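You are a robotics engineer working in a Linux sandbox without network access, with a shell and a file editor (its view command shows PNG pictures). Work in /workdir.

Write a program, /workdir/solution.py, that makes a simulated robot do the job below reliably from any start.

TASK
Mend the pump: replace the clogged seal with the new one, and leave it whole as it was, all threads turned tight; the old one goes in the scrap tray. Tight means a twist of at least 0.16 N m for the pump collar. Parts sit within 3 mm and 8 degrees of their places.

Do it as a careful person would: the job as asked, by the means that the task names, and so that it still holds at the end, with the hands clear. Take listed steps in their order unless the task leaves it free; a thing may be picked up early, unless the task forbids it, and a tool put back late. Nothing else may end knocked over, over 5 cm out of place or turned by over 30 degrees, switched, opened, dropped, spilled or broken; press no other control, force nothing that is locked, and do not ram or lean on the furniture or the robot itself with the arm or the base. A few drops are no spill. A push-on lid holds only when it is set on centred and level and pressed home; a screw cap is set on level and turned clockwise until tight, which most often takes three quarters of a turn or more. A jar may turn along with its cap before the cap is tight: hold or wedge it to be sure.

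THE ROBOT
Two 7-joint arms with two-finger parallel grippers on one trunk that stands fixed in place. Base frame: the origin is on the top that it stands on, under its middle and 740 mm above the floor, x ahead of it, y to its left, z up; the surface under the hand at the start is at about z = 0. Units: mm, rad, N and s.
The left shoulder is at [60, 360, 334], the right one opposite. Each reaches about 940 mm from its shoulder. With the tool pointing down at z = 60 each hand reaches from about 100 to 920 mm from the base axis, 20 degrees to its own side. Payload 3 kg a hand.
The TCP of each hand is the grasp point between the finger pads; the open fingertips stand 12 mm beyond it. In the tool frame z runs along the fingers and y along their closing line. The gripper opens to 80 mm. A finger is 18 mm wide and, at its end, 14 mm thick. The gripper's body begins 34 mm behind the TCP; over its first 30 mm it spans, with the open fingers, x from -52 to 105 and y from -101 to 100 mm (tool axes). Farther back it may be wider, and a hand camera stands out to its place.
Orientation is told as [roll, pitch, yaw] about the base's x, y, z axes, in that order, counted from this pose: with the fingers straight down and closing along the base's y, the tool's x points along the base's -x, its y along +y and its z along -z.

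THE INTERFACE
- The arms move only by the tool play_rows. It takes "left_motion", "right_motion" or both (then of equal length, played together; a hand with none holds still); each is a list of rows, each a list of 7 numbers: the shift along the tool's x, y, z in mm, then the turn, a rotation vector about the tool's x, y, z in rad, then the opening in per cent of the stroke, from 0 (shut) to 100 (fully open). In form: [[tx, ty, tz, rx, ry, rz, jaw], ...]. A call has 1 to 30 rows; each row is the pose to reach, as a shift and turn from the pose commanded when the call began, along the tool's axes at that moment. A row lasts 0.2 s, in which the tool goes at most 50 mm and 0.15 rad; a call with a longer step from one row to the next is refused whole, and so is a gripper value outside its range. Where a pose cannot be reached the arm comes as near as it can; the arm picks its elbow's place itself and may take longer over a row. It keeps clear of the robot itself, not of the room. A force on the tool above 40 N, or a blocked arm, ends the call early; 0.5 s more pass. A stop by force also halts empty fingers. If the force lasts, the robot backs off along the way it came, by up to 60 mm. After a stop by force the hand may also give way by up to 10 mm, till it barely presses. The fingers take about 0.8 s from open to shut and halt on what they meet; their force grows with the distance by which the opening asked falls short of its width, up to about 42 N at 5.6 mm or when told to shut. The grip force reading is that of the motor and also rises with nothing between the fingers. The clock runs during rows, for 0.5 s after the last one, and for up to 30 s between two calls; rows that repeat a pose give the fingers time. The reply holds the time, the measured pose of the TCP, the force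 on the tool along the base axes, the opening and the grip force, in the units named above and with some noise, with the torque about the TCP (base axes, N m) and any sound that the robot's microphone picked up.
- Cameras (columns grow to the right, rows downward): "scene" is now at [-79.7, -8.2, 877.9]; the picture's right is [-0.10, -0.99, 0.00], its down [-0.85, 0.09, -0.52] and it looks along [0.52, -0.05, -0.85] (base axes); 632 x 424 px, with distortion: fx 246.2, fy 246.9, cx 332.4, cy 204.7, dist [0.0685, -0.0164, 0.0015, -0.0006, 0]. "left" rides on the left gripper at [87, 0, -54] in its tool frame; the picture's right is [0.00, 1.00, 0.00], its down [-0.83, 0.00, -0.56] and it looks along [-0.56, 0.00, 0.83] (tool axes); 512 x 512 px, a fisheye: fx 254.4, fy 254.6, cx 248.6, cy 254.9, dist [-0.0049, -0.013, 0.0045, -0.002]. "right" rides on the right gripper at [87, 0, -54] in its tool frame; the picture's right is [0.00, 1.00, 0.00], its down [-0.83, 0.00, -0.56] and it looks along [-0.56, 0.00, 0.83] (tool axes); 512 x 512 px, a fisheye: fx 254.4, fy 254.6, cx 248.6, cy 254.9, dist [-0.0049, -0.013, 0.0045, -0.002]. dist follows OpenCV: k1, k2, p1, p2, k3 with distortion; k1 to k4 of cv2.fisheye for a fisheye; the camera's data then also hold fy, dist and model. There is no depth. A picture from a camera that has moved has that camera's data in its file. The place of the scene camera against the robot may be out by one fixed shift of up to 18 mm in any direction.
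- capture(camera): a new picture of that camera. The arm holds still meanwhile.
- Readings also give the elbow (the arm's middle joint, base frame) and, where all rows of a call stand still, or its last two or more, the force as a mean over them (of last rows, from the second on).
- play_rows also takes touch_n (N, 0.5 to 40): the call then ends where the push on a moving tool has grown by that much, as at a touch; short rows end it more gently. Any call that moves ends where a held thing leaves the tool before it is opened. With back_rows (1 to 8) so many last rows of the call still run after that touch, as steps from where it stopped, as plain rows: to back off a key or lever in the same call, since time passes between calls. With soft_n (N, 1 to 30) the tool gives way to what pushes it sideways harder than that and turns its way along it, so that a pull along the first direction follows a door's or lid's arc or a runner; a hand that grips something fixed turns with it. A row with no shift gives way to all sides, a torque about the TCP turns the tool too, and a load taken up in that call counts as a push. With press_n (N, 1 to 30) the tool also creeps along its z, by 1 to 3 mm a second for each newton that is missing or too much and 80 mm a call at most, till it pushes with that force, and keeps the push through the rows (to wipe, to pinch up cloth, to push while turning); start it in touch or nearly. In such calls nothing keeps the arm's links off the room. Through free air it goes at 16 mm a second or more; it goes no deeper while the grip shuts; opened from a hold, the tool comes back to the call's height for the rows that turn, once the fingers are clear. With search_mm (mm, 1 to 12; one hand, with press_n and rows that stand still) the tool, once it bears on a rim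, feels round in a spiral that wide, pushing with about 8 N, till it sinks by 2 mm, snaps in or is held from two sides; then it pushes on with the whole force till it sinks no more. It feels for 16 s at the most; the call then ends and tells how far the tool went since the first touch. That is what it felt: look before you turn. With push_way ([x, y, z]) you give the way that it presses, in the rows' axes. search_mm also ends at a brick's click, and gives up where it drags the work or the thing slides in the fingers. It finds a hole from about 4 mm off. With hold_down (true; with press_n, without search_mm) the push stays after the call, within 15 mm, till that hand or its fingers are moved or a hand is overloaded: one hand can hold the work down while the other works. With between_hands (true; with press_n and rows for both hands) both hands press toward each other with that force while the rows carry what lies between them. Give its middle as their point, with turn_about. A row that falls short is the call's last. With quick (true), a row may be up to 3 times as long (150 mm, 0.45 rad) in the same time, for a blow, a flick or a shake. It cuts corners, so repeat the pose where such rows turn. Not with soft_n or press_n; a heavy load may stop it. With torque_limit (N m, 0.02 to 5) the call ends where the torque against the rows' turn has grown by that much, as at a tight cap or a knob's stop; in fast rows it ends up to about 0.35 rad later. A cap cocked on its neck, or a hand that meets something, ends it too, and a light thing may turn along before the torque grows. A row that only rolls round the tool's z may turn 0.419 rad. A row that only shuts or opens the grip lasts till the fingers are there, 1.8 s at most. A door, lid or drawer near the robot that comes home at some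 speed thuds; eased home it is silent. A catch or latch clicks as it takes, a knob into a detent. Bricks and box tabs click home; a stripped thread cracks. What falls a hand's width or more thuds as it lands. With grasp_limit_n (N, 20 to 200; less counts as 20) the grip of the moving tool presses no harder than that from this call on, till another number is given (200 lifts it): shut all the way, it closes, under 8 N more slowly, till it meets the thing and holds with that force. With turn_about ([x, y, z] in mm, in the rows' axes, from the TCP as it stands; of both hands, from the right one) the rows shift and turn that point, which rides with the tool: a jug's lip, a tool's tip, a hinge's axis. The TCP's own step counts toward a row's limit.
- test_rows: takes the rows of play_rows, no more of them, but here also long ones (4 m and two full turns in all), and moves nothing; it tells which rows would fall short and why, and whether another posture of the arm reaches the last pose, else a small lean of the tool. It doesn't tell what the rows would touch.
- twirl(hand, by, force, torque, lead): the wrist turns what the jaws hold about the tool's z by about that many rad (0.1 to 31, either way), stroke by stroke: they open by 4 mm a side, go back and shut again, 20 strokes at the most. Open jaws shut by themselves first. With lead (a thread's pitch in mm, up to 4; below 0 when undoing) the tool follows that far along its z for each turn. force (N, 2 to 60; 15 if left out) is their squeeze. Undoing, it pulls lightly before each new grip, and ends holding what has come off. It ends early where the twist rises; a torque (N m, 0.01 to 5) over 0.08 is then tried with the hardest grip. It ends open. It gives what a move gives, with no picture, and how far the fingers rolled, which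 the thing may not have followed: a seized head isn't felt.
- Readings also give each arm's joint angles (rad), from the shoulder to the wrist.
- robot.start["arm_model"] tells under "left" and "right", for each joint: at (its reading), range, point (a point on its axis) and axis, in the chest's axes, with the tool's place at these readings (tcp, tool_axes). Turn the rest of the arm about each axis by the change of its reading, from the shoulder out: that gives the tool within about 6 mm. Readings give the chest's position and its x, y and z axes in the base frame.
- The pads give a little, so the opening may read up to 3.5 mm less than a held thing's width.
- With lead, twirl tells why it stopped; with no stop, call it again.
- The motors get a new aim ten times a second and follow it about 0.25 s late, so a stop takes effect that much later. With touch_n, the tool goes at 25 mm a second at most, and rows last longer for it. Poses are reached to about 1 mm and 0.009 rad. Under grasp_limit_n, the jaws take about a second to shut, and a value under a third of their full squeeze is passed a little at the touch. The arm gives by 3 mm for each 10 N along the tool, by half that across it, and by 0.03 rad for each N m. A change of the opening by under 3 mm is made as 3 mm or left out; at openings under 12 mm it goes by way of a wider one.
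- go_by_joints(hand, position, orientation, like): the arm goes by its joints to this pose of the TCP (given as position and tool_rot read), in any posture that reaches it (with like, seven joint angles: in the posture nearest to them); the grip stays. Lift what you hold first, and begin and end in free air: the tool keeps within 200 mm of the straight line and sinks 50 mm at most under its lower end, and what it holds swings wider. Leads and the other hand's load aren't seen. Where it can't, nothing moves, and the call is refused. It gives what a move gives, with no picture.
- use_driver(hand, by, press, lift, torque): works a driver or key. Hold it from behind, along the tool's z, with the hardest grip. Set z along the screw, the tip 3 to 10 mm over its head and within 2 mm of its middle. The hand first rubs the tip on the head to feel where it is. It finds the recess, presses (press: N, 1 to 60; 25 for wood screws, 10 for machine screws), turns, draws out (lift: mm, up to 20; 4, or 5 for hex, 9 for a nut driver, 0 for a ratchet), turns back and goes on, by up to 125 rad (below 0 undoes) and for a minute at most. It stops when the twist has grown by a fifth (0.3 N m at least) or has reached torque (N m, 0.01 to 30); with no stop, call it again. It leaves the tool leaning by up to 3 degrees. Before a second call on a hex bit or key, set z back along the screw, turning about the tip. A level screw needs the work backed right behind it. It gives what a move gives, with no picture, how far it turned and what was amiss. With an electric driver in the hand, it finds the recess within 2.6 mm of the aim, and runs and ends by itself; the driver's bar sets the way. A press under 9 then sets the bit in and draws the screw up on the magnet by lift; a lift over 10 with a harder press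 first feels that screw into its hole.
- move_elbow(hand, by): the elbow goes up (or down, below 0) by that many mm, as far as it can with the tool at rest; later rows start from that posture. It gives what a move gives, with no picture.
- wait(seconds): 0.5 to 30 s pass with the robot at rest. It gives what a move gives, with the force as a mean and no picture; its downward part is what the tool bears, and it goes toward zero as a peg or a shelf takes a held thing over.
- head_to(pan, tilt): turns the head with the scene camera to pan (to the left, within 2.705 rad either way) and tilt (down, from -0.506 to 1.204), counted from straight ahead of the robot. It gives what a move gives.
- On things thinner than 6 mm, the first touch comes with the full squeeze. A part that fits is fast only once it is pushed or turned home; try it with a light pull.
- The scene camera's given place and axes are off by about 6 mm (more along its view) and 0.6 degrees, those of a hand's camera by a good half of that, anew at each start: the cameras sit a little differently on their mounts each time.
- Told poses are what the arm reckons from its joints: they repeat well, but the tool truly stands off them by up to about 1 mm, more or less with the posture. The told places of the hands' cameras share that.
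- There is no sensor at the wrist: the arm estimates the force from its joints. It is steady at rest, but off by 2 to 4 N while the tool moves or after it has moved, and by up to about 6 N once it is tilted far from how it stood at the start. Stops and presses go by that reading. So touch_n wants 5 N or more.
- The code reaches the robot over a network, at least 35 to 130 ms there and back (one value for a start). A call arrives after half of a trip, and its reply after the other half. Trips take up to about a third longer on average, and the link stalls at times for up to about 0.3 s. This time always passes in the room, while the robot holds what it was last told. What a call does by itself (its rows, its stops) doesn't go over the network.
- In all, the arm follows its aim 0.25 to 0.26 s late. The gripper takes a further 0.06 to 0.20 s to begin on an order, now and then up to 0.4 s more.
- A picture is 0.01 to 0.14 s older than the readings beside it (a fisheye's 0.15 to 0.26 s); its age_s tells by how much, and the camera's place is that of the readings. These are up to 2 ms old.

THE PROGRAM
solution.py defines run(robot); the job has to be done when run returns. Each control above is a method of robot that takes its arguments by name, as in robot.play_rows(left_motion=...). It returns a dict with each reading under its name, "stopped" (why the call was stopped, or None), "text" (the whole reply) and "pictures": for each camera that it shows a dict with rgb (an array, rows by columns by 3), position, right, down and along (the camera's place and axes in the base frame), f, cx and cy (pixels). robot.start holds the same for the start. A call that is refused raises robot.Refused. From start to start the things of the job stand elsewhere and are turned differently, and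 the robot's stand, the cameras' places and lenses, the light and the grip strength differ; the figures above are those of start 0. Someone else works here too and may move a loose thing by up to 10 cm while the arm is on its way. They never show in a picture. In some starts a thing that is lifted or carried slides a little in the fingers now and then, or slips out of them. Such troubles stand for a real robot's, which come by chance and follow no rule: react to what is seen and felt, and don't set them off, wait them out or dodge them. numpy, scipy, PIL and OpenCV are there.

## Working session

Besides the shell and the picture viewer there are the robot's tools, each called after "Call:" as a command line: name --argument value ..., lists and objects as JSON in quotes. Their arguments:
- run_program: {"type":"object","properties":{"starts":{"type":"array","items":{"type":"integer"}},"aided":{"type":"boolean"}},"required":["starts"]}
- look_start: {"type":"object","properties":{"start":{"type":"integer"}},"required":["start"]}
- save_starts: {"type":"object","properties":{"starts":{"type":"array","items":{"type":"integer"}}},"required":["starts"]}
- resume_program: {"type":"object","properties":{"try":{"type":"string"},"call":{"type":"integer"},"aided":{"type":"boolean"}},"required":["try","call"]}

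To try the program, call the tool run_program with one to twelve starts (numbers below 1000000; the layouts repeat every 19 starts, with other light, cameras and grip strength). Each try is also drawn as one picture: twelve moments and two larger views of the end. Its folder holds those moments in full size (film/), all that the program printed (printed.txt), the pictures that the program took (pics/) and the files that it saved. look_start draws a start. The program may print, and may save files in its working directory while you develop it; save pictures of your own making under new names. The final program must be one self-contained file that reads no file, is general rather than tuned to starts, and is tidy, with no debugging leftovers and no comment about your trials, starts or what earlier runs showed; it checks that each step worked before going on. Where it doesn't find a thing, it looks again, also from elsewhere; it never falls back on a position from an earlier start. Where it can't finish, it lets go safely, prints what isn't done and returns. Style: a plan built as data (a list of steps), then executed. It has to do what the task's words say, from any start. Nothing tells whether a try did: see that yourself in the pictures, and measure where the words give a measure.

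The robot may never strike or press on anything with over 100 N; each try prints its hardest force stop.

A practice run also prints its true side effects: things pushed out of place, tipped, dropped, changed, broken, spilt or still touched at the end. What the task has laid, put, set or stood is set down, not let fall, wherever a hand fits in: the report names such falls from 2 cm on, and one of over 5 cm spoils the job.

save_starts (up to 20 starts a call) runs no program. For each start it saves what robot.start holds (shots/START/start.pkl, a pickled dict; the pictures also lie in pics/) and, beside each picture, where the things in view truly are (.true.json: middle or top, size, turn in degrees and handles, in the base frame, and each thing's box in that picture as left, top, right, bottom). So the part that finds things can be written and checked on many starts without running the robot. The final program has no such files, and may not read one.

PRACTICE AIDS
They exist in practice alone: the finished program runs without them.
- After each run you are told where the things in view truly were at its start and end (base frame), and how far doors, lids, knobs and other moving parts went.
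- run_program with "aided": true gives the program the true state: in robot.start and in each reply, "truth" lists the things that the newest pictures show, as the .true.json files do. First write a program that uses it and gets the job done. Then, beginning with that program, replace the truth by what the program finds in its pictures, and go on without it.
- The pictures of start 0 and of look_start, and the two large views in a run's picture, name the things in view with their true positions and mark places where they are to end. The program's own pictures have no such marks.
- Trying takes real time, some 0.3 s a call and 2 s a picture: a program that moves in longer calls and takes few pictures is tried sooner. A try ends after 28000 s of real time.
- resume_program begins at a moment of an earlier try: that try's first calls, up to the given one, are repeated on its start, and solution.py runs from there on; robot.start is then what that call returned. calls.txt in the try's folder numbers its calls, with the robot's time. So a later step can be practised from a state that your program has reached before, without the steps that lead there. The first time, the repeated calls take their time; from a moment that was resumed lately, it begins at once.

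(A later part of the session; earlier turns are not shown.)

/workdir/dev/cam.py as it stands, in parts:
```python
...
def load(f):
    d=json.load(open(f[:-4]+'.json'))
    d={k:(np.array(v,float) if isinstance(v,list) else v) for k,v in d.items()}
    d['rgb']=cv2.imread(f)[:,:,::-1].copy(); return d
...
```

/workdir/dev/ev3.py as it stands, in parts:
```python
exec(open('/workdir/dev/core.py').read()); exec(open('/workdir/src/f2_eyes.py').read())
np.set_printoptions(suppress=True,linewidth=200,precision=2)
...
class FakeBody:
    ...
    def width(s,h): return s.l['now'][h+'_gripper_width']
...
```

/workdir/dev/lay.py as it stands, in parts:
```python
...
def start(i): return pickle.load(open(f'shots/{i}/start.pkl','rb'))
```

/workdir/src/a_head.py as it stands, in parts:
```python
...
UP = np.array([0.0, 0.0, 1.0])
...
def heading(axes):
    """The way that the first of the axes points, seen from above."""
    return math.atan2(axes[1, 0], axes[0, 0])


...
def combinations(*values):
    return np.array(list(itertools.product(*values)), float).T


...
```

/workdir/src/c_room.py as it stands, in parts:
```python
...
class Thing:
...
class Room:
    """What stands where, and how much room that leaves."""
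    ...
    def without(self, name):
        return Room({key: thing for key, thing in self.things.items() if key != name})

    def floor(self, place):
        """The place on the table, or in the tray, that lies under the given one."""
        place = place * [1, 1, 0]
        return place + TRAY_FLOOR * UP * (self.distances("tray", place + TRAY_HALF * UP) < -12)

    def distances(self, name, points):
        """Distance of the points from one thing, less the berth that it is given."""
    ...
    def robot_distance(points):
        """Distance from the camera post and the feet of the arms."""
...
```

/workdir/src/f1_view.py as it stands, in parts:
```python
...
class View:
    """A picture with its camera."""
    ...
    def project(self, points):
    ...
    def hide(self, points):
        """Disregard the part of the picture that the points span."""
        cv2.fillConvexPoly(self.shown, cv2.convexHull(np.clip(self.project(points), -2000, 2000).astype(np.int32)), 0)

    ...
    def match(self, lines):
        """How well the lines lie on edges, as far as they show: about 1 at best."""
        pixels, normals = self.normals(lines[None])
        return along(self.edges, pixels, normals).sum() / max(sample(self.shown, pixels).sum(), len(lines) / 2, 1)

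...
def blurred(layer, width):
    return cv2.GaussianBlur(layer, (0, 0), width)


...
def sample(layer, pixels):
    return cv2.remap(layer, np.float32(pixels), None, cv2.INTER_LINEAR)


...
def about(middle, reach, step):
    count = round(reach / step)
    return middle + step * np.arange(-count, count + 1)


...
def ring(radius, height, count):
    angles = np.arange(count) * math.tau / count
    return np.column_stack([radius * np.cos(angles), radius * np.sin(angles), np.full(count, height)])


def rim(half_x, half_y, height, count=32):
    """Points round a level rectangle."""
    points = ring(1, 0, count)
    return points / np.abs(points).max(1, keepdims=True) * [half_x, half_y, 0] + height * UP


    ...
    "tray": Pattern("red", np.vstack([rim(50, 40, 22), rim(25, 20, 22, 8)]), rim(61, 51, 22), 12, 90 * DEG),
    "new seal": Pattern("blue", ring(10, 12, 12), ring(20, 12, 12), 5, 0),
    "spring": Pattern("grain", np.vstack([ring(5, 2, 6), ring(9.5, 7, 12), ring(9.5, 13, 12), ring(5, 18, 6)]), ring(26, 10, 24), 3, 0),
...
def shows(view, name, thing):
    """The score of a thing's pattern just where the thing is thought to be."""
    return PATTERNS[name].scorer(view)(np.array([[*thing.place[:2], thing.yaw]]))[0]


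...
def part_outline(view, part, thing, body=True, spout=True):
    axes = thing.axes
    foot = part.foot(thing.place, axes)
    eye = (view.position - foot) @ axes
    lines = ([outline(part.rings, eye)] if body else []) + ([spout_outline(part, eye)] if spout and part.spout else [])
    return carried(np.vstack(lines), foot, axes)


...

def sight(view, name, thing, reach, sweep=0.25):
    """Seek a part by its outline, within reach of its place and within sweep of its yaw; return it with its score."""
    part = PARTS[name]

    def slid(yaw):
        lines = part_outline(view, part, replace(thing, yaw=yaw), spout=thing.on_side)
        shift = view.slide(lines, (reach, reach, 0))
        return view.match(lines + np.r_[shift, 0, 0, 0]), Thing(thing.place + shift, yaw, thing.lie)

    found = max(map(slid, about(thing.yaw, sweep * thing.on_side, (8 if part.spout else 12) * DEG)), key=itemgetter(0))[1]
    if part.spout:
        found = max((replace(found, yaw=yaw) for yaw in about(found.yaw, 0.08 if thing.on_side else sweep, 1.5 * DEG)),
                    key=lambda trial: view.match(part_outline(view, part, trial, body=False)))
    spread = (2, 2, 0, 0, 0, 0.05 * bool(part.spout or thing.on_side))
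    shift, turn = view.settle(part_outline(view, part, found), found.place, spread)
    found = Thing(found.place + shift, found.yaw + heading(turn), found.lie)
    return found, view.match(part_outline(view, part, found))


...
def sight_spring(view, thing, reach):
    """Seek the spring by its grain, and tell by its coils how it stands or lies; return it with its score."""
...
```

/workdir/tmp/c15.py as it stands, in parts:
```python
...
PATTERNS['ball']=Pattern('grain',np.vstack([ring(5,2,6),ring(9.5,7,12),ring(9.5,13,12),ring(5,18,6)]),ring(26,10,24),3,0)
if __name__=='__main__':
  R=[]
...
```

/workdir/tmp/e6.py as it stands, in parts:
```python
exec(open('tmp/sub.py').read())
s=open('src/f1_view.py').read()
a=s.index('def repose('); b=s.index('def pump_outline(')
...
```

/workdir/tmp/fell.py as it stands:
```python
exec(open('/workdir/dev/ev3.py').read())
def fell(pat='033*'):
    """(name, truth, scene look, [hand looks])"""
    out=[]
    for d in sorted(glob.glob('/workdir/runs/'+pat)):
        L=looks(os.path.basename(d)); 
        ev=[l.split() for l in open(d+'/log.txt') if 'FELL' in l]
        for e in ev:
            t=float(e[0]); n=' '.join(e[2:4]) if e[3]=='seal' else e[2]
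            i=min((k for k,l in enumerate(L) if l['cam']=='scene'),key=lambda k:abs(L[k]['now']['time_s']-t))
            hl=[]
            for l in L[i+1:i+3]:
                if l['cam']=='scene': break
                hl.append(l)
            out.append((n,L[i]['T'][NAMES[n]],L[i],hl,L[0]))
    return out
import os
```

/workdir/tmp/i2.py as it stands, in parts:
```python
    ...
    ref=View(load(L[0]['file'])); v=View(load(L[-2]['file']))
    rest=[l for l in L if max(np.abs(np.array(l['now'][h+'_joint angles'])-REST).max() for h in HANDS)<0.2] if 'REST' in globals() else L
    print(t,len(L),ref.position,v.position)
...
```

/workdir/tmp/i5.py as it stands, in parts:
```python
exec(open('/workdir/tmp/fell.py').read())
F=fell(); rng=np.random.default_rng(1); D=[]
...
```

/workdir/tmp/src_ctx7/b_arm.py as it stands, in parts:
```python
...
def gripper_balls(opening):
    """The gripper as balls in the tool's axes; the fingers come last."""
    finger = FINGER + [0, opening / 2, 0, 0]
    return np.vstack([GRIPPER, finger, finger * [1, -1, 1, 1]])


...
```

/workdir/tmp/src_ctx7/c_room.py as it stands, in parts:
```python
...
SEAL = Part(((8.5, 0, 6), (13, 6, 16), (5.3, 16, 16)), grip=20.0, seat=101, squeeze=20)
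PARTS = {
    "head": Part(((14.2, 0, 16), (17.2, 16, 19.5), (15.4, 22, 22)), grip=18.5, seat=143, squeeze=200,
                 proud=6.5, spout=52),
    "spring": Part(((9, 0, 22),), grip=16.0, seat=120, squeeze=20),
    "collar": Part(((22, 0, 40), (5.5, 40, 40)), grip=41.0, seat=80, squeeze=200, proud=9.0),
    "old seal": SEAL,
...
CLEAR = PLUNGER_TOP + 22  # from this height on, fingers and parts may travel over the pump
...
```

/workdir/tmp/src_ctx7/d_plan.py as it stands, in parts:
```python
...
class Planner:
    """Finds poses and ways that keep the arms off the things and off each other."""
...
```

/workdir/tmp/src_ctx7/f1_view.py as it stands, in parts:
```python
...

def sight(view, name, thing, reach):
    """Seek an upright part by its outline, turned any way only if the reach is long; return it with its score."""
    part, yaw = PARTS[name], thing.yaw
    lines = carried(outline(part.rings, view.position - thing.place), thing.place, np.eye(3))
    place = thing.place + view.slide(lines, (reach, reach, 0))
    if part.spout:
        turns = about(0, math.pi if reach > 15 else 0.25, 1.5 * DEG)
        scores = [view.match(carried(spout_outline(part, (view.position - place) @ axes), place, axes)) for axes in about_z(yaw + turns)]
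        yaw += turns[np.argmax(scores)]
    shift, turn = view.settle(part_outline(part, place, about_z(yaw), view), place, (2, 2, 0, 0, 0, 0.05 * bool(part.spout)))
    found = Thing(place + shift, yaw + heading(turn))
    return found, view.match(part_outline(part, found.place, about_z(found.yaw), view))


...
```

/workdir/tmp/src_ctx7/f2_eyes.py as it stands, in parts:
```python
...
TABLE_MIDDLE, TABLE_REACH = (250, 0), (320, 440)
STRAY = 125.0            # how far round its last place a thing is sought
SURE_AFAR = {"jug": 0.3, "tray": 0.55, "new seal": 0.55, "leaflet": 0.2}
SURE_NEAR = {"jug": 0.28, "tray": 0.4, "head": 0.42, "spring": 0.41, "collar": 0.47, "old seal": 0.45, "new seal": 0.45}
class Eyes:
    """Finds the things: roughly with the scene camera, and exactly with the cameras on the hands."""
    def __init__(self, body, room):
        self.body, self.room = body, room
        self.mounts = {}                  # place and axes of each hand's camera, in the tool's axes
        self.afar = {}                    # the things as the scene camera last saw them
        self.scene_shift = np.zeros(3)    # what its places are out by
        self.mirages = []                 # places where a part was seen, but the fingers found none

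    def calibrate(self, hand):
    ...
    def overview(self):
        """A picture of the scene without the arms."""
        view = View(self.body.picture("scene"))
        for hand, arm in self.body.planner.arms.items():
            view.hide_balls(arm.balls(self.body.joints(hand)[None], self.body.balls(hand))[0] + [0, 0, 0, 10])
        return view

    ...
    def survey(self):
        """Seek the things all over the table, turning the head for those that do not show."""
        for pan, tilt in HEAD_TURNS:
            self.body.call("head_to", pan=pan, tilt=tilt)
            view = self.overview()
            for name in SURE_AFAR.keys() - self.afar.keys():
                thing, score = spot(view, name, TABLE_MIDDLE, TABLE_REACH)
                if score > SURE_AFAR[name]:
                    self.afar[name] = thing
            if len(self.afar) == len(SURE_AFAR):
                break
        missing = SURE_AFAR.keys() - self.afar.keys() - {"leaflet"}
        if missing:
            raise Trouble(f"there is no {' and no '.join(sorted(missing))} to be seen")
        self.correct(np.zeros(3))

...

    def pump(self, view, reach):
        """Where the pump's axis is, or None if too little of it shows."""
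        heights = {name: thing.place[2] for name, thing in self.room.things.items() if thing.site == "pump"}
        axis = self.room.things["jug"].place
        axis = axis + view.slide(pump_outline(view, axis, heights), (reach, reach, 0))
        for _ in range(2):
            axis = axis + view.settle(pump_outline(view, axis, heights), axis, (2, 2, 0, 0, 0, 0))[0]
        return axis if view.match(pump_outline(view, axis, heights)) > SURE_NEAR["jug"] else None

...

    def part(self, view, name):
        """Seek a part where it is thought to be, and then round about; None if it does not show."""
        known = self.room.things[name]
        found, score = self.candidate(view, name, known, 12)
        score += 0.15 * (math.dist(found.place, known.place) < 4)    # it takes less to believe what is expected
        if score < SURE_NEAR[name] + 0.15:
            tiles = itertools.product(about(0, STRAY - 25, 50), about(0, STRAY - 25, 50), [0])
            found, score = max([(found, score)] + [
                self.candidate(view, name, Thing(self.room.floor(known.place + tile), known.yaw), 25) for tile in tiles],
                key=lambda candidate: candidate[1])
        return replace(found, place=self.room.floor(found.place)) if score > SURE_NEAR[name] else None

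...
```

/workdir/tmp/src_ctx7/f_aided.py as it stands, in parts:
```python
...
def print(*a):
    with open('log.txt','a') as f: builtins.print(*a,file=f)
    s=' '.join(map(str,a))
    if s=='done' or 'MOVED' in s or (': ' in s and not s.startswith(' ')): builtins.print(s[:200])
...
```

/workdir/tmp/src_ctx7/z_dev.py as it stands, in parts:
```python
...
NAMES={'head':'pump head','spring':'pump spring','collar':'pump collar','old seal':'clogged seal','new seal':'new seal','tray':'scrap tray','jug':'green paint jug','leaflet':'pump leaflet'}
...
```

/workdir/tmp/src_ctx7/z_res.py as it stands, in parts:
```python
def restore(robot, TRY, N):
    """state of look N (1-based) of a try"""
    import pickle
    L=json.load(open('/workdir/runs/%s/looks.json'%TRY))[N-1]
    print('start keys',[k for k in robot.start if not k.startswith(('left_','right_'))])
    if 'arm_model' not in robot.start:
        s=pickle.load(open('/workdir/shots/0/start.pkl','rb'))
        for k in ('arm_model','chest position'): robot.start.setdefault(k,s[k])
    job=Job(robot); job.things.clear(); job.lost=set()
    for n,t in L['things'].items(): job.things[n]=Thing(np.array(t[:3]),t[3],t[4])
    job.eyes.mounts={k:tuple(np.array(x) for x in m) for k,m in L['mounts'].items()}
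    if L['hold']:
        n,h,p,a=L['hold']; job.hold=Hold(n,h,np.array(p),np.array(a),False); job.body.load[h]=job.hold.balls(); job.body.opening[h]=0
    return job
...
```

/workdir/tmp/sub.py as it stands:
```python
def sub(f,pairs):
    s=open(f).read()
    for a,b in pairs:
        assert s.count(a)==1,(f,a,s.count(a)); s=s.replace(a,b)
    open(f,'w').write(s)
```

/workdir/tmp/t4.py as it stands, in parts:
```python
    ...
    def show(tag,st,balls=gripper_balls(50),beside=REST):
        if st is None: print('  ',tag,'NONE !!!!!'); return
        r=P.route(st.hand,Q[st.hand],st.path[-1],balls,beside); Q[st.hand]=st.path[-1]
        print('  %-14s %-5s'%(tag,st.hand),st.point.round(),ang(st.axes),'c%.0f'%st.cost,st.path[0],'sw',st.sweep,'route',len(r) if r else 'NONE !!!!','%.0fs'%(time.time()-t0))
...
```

```bash
cd /workdir && export OMP_NUM_THREADS=1 && python3 - <<'EOF'
exec(open('tmp/sub.py').read())
s=open('src/f2_eyes.py').read()
a=s.index("    def part(self, view, name):")
s=s[:a]+'''    def part(self, view, name, lost):
        """Seek a part where it is thought to be, and then round about; None if it does not show.

        One that was lost may rest in any way. Less is asked of a likeness that is found where it is expected.
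        """
        known, sure = self.room.things[name], SURE_NEAR[name]
        if lost:
            found, score = self.candidate(view, name, known, 24, (UPRIGHT, *PARTS[name].lies))
            score += 0.1
        else:
            found, score = self.candidate(view, name, known, 12, [known.lie])
            score += 0.15 * (math.dist(found.place, known.place) < 4)
        if score < sure + 0.15 * (not lost or name == "spring") and not known.fallen:
            tiles = itertools.product(about(0, STRAY - 25, 50), about(0, STRAY - 25, 50), [0])
            found, score = max([(found, score)] + [
                self.candidate(view, name, Thing(self.room.floor(known.place + tile), known.yaw), 25, [UPRIGHT])
                for tile in tiles], key=itemgetter(1))
        return replace(found, place=self.room.floor(found.place)) if score > sure else None

    def candidate(self, view, name, near, reach, lies):
        """What looks most like a part within reach of a place, and its score: 0 where it cannot be that part."""
        found, score = sight_spring(view, near, reach) if name == "spring" else recognise(view, name, near, reach, lies)
        room, axis = self.room.without(name).without("tray"), found.place + np.outer((5, 13), UP)
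        spare = [room.distances(thing, axis) + 12 * (thing == "leaflet") for thing in room.things]
        taken = np.min([room.robot_distance(axis) + 20, *spare]) < 0
        mirage = any(math.dist(found.place, place) < 8 for place in self.mirages)
        miscoloured = PARTS[name] is SEAL and (shows(view, "new seal", found) > -0.3) != (name == "new seal")
        return found, score * (not (taken or mirage or miscoloured))


'''
open('src/f2_eyes.py','w').write(s)
sub('src/f2_eyes.py',[
("""        self.scene_shift = np.zeros(3)    # what its places are out by
""","""        self.scene_shift = np.zeros(3)    # what its places are out by
        self.first = None                 # its picture before anything was touched
"""),
("""            view = self.overview()
            for name in SURE_AFAR""","""            view = self.first = self.overview()
            for name in SURE_AFAR"""),
("""    def pump(self, view, reach):""","""    def changes(self, name):
        \"\"\"Places on the table that look otherwise than at first, though no other thing is known to be there.\"\"\"
        view, others = self.overview(), self.room.without(name).things
        view.position = view.position + self.scene_shift
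        view.hide(others["jug"].place + np.vstack([rim(60, 60, 0), rim(57, 57, 72), ring(20, CLEAR, 12)]))
        change = np.linalg.norm(blurred(view.rgb - self.first.rgb, 0.8), axis=-1)
        change = np.maximum(change / np.median(change) - 2, 0) * view.shown
        grid = combinations(about(TABLE_MIDDLE[0], TABLE_REACH[0], 4), about(0, TABLE_REACH[1] + 80, 4), [12]).T
        marks = sample(blurred(change, 2) - blurred(change, 5), view.project(grid[None]))[0]
        for part in PARTS.keys() & others.keys():
            marks[self.room.distances(part, grid) < 4] = 0
        places = []
        while marks.max() > 0.3 and len(places) < 4:
            places.append(self.room.floor(grid[marks.argmax()]))
            marks[np.linalg.norm(grid - grid[marks.argmax()], axis=1) < 30] = 0
        return places

    def pump(self, view, reach):"""),
])
sub('src/f1_view.py',[
('''def sight(view, name, thing, reach, sweep=0.25):
    """Seek a part by its outline, within reach of its place and within sweep of its yaw; return it with its score."""
    part = PARTS[name]
''','''def sight(view, name, thing, reach):
    """Seek a part by its outline, turned any way only if the reach is long."""
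    part, sweep = PARTS[name], math.pi if reach > 15 else 0.25
'''),
('''    found = Thing(found.place + shift, found.yaw + heading(turn), found.lie)
    return found, view.match(part_outline(view, part, found))
''','''    return Thing(found.place + shift, found.yaw + heading(turn), found.lie)


def recognise(view, name, thing, reach, lies):
    """Seek a part in each of the lies; return the one that accounts for the most edges, with its score."""
    sights = [sight(view, name, replace(thing, lie=lie), reach) for lie in lies]
    outlines = [part_outline(view, PARTS[name], found) for found in sights]
    best = np.argmax([view.match(lines) * len(lines) ** 0.75 for lines in outlines])
    return sights[best], view.match(outlines[best])
'''),
])
EOF
cat > tmp/i7.py <<'EOF'
exec(open('/workdir/tmp/fell.py').read())
F=fell(); S=pickle.load(open('shots/0/start.pkl','rb')); rng=np.random.default_rng(0)
def scene(l,first):
    e,_=None,None
    room=Room({n:Thing(np.array(v[:3]),v[3]) for n,v in l['things'].items()}); b=FakeBody(l); e=Eyes(b,room)
    b.planner=Planner(S,room); b.joints=lambda h:np.array(l['now'][h+'_joint angles']); b.balls=lambda h:gripper_balls(b.width(h))
    e.first=View(load(first['file']))
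    sh=[x for x in open('/workdir/runs/%s/log.txt'%l['run']) if 'afar' in x][1]
    e.scene_shift=np.array([float(x) for x in sh.split('] [')[1].split(']')[0].split()])
    return e
if __name__=='__main__':
  for n,t,s,hl,first in F:
    e=scene(s,first)
    for m in PARTS:
        if m!=n and m in e.room.things and e.room.things[m].site!='pump' and m!='new seal':
            tt=s['T'].get(NAMES[m])
    t0=time.time(); P=e.changes(n); c=np.array(t['centre'][:2])
    d=[round(math.dist(p[:2],c)) for p in P]
    print(s['run'][-3:],n,t['tilt'],d,'' if d and min(d)<22 else 'MISS', [p[:2].astype(int).tolist() for p,k in zip(P,d) if k>22])
EOF
python3 tmp/i7.py
```

```text
Traceback (most recent call last):
  File "/workdir/tmp/i7.py", line 17, in <module>
    t0=time.time(); P=e.changes(n); c=np.array(t['centre'][:2])
                      ~~~~~~~~~^^^
  File "<string>", line 93, in changes
ValueError: operands could not be broadcast together with shapes (424,632,3) (512,512,3) 
```

```bash
cd /workdir; ls src tmp/src_ctx7; wc -l src/*.py; cat mk.sh; cat src/a_head.py src/b_arm.py
```

```text
src:
a_head.py
b_arm.py
c_room.py
d_plan.py
e_body.py
f1_view.py
f2_eyes.py
f_aided.py
g_job.py
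z_dev.py
z_drop.py
z_lie.py
z_res.py
z_t1.py

tmp/src_ctx7:
a_head.py
b_arm.py
c_room.py
d_plan.py
e_body.py
f1_view.py
f2_eyes.py
f_aided.py
g_job.py
z_dev.py
z_lie.py
z_res.py
z_t1.py
    87 src/a_head.py
   132 src/b_arm.py
   153 src/c_room.py
   365 src/d_plan.py
   142 src/e_body.py
   337 src/f1_view.py
   147 src/f2_eyes.py
    78 src/f_aided.py
   475 src/g_job.py
    81 src/z_dev.py
    36 src/z_drop.py
    17 src/z_lie.py
    19 src/z_res.py
     6 src/z_t1.py
  2075 total
#!/bin/bash
cd /workdir; cat src/a_head.py src/b_arm.py src/c_room.py src/d_plan.py src/e_body.py src/f1_view.py src/f2_eyes.py src/g_job.py "$@" > solution.py; python3 -m py_compile solution.py && wc -l solution.py
"""Mend the pump: take it apart, scrap the clogged seal, fit the new one and rebuild it.

Lengths are in mm, angles in rad and forces in N; places are in the robot's base frame.
"""
import itertools
import math
from contextlib import suppress
from dataclasses import dataclass, field, replace
from functools import cached_property, partial
from operator import itemgetter

import cv2
import numpy as np
from scipy.spatial.transform import Rotation

HANDS = ("left", "right")
UP = np.array([0.0, 0.0, 1.0])
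DEG = math.pi / 180


class Trouble(Exception):
    """A step did not work; the text says how."""


# ------------------------------------------------------------------ geometry

def unit(v):
    v = np.asarray(v, float)
    return v / np.linalg.norm(v, axis=-1, keepdims=True)


def wrap(angle):
    return (angle + math.pi) % math.tau - math.pi


def turned(vector):
    return Rotation.from_rotvec(vector).as_matrix()


def about_z(angle):
    return turned(np.multiply.outer(angle, UP))


def heading(axes):
    """The way that the first of the axes points, seen from above."""
    return math.atan2(axes[1, 0], axes[0, 0])


def facing(yaw, pitch=0.0, roll=0.0):
    """Tool axes with the camera toward yaw; pitch lowers the camera, roll slants the closing line."""
    angles = np.stack(np.broadcast_arrays(pitch, roll, yaw), -1)
    return Rotation.from_euler("yxz", angles).as_matrix() * [1, -1, -1]


def combinations(*values):
    return np.array(list(itertools.product(*values)), float).T


def box_distance(points, middle, half, yaw=0.0, rounding=0.0):
    out = np.abs((points - middle) @ about_z(yaw)) - half + rounding
    return np.linalg.norm(np.maximum(out, 0), axis=-1) + np.minimum(out.max(-1), 0) - rounding


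def rod_distance(points, start, end, radius):
    way = np.subtract(end, start)
    share = np.clip((points - start) @ way / (way @ way), 0, 1)
    return np.linalg.norm(points - start - share[..., None] * way, axis=-1) - radius


def column_distance(points, place, radius, top):
    side = np.hypot(points[..., 0] - place[0], points[..., 1] - place[1]) - radius
    above = points[..., 2] - top
    return np.hypot(np.maximum(side, 0), np.maximum(above, 0)) + np.minimum(np.maximum(side, above), 0)


def gaps(balls, others):
    """Least gap between each set of balls (x, y, z, radius) and each of the other sets."""
    flat = others.reshape(-1, 4).astype(np.float32)
    least = []
    for chunk in np.array_split(balls.astype(np.float32), 1 + len(balls) * len(others) // 400):
        own = chunk.reshape(-1, 4)
        square = (own[:, :3] ** 2).sum(1)[:, None] + (flat[:, :3] ** 2).sum(1) - 2 * own[:, :3] @ flat[:, :3].T
        gap = np.sqrt(np.maximum(square, 0)) - own[:, 3:] - flat[:, 3]
        least.append(gap.reshape(len(chunk), balls.shape[1], len(others), others.shape[1]).min((1, 3)))
    return np.concatenate(least)


# ------------------------------------------------------------------ the arms

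GRIPPER = np.array(
    [(x, y, z, 20) for x in (-11, 11) for y in np.linspace(-83, 83, 7) for z in (-53, -86)]
    + [(-37, y, z, 16) for y in (-6, 6) for z in (-57, -70)]
    + [(48, 0, -76, 12), (68, 0, -72, 13), (88, 0, -62, 20), (97, 0, -67, 20)]
    + [(0, y, -137, 33) for y in (-62, 62)], float)
FINGER = np.array([(0, 7, 3, 9), (0, 11, -10, 11), (0, 16, -24, 12)], float)
JOINT_SPARE = np.array([0.15, 0.15, 0.15, 0.07, 0.15, 0.12, 0.15])


def gripper_balls(opening):
    """The gripper as balls in the tool's axes; the fingers come last."""
    finger = FINGER + [0, opening / 2, 0, 0]
    return np.vstack([GRIPPER, finger, finger * [1, -1, 1, 1]])


def posed(balls, position, axes):
    """Balls given in the tool's axes, for each of the tool's poses."""
    middles = balls[:, :3] @ axes.swapaxes(-1, -2) + position[:, None]
    return np.concatenate([middles, np.broadcast_to(balls[:, 3:], middles.shape[:2] + (1,))], -1)


class Arm:
    """Kinematics and outline of one arm; the methods take a batch of postures."""

    def __init__(self, model, chest):
        self.at, self.range = np.array(model["at"]), np.array(model["range"])
        self.point, self.axis = np.array(model["point"]) + chest, unit(model["axis"])
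        self.tcp = np.array(model["tcp"]) + chest
        self.axes = Rotation.from_matrix(np.array(model["tool_axes"]).T).as_matrix()
        self.crosses = [np.cross(np.eye(3), axis) for axis in self.axis]
        self.shoulder, upper, elbow, wrist = self.point[1:5]
        self.side = np.sign(self.shoulder[1])
        upper = unit(upper - self.shoulder)
        fore = self.axis[4] * np.sign(self.axis[4] @ (wrist - elbow))
        inward, tool = -self.side * self.axis[5], self.axes[:, 2]
        rods = [
            (1, self.shoulder, -230 * UP, -60 * UP, 62, 4),
            (2, self.shoulder, -72 * self.axis[1], 72 * self.axis[1], 60, 3),
            (2, self.shoulder, 70 * upper, 230 * upper, 60, 4),
            (3, elbow, -62 * self.axis[3], 62 * self.axis[3], 58, 3),
            (4, wrist, -330 * fore, -210 * fore, 58, 3),
            (5, wrist, 55 * inward - 170 * fore, 75 * inward - 110 * fore, 36, 2),
            (5, wrist, 85 * inward - 60 * fore, 85 * inward, 42, 2),
            (6, wrist, 45 * inward, 0 * inward, 52, 2),
            (6, self.tcp, -259 * tool, -259 * tool, 42, 1),
            (6, self.tcp, -217 * tool, -140 * tool, 48, 3)]
        self.link = np.array([rod[0] for rod in rods for _ in range(rod[-1])])
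        self.middle = np.vstack([at + np.linspace(a, b, n) for _, at, a, b, _, n in rods])
        self.radius = np.array([radius for *_, radius, n in rods for _ in range(n)], float)

    def frames(self, q):
        axes, origins = np.empty((len(q), 8, 3, 3)), np.zeros((len(q), 8, 3))
        axes[:, 0] = np.eye(3)
        for i, cross in enumerate(self.crosses):
            angle = (q[:, i] - self.at[i])[:, None, None]
            axes[:, i + 1] = axes[:, i] @ (np.eye(3) + np.sin(angle) * cross + (1 - np.cos(angle)) * (cross @ cross))
            origins[:, i + 1] = origins[:, i] + (axes[:, i] - axes[:, i + 1]) @ self.point[i]
        return axes, origins

    def tool(self, q):
        axes, origins = self.frames(q)
        return axes[:, 7] @ self.tcp + origins[:, 7], axes[:, 7] @ self.axes

    def balls(self, q, hand):
        """The outline of the arm, followed by the given balls that ride on its tool."""
        axes, origins = self.frames(q)
        middles = np.einsum("nkij,kj->nki", axes[:, self.link], self.middle) + origins[:, self.link]
        arm = np.concatenate([middles, np.broadcast_to(self.radius[:, None], middles.shape[:2] + (1,))], -1)
        return np.concatenate([arm, posed(hand, axes[:, 7] @ self.tcp + origins[:, 7], axes[:, 7] @ self.axes)], 1)

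    def spare(self, q):
        """How far the joints stay from the limits that are kept to."""
        return (np.minimum(q - self.range[:, 0], self.range[:, 1] - q) - JOINT_SPARE).min(-1)

    def solve(self, position, axes, q, rounds=8, keep=None):
        """Move the postures q to the poses by the least joint motion; tell which got there.

        With keep, the joints stay that much inside the limits that are kept to.
        """
        q, error = np.array(q, float), np.full(len(q), np.inf)
        position, axes = np.broadcast_to(position, (len(q), 3)), np.broadcast_to(axes, (len(q), 3, 3))
        inside = JOINT_SPARE + (-np.inf if keep is None else keep)
        low, high = self.range[:, 0] + inside, self.range[:, 1] - inside
        busy = np.arange(len(q))
        for _ in range(rounds):
            links, origins = self.frames(q[busy])
            tcp = links[:, 7] @ self.tcp + origins[:, 7]
            twist = Rotation.from_matrix(axes[busy] @ (links[:, 7] @ self.axes).swapaxes(1, 2)).as_rotvec()
            miss = np.hstack([(position[busy] - tcp) / 300, twist])
            error[busy] = np.abs(miss).max(1)
            ways = np.einsum("nkij,kj->nki", links[:, :7], self.axis)
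            points = np.einsum("nkij,kj->nki", links[:, :7], self.point) + origins[:, :7]
            jacobian = np.concatenate([np.cross(ways, tcp[:, None] - points) / 300, ways], 2)
            for _ in range(1 if keep is None else 2):
                square = jacobian.swapaxes(1, 2) @ jacobian + 3e-4 * np.eye(6)
                step = (jacobian @ np.linalg.solve(square, miss[..., None]))[..., 0]
                jacobian[((q[busy] <= low) & (step < 0)) | ((q[busy] >= high) & (step > 0))] = 0
            step *= 0.45 / np.maximum(np.abs(step).max(1, keepdims=True), 0.45)
            q[busy] = np.clip(q[busy] + step, low, high)
            busy = busy[error[busy] > 1e-3]
            if not len(busy):
                break
        return q, error < 2e-3

    def postures(self, position, axes, random):
        """One posture for each pose, sought from a random elbow and wrist."""
        n = len(axes)
        wrist = position - 207 * axes[:, :, 2] - self.shoulder
        heading = -self.side * np.arctan2(wrist[:, 1], wrist[:, 0])
        swing = random.normal(0, 0.6, n)
        roll = np.where(random.random(n) < 0.6, random.normal(0, 0.6, n), random.uniform(-2.6, 2.6, n))
        q = np.column_stack([heading + swing, random.normal(0, 0.3, n), -swing, np.full(n, 2.6),
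                             roll, 0.9 - 0.25 * np.abs(roll), np.zeros(n)])
        left = self.tool(q)[1].swapaxes(1, 2) @ axes
        spin = np.arctan2(left[:, 1, 0] - left[:, 0, 1], left[:, 0, 0] + left[:, 1, 1])
        centre = self.range[6].mean()
        q[:, 6] = centre + wrap(spin * (self.axis[6] @ self.axes[:, 2]) - centre + random.normal(0, 0.3, n))
        return self.solve(position, axes, q, rounds=30, keep=0.06)

    def follow(self, q, shift, spin=0.0, steps=4):
        """The postures along a straight shift and a turn about the vertical, and where they are sound."""
        position, axes = self.tool(q)
        path, sound = [q], [np.ones(len(q), bool)]
        for share in np.linspace(0, 1, steps + 1)[1:]:
            q, there = self.solve(position + share * shift, about_z(share * spin) @ axes, q)
            sound.append(sound[-1] & there & (self.spare(q) > 0) & (np.abs(q - path[-1]).max(1) < 0.8))
            path.append(q)
        return np.stack(path, 1), np.stack(sound, 1)
```

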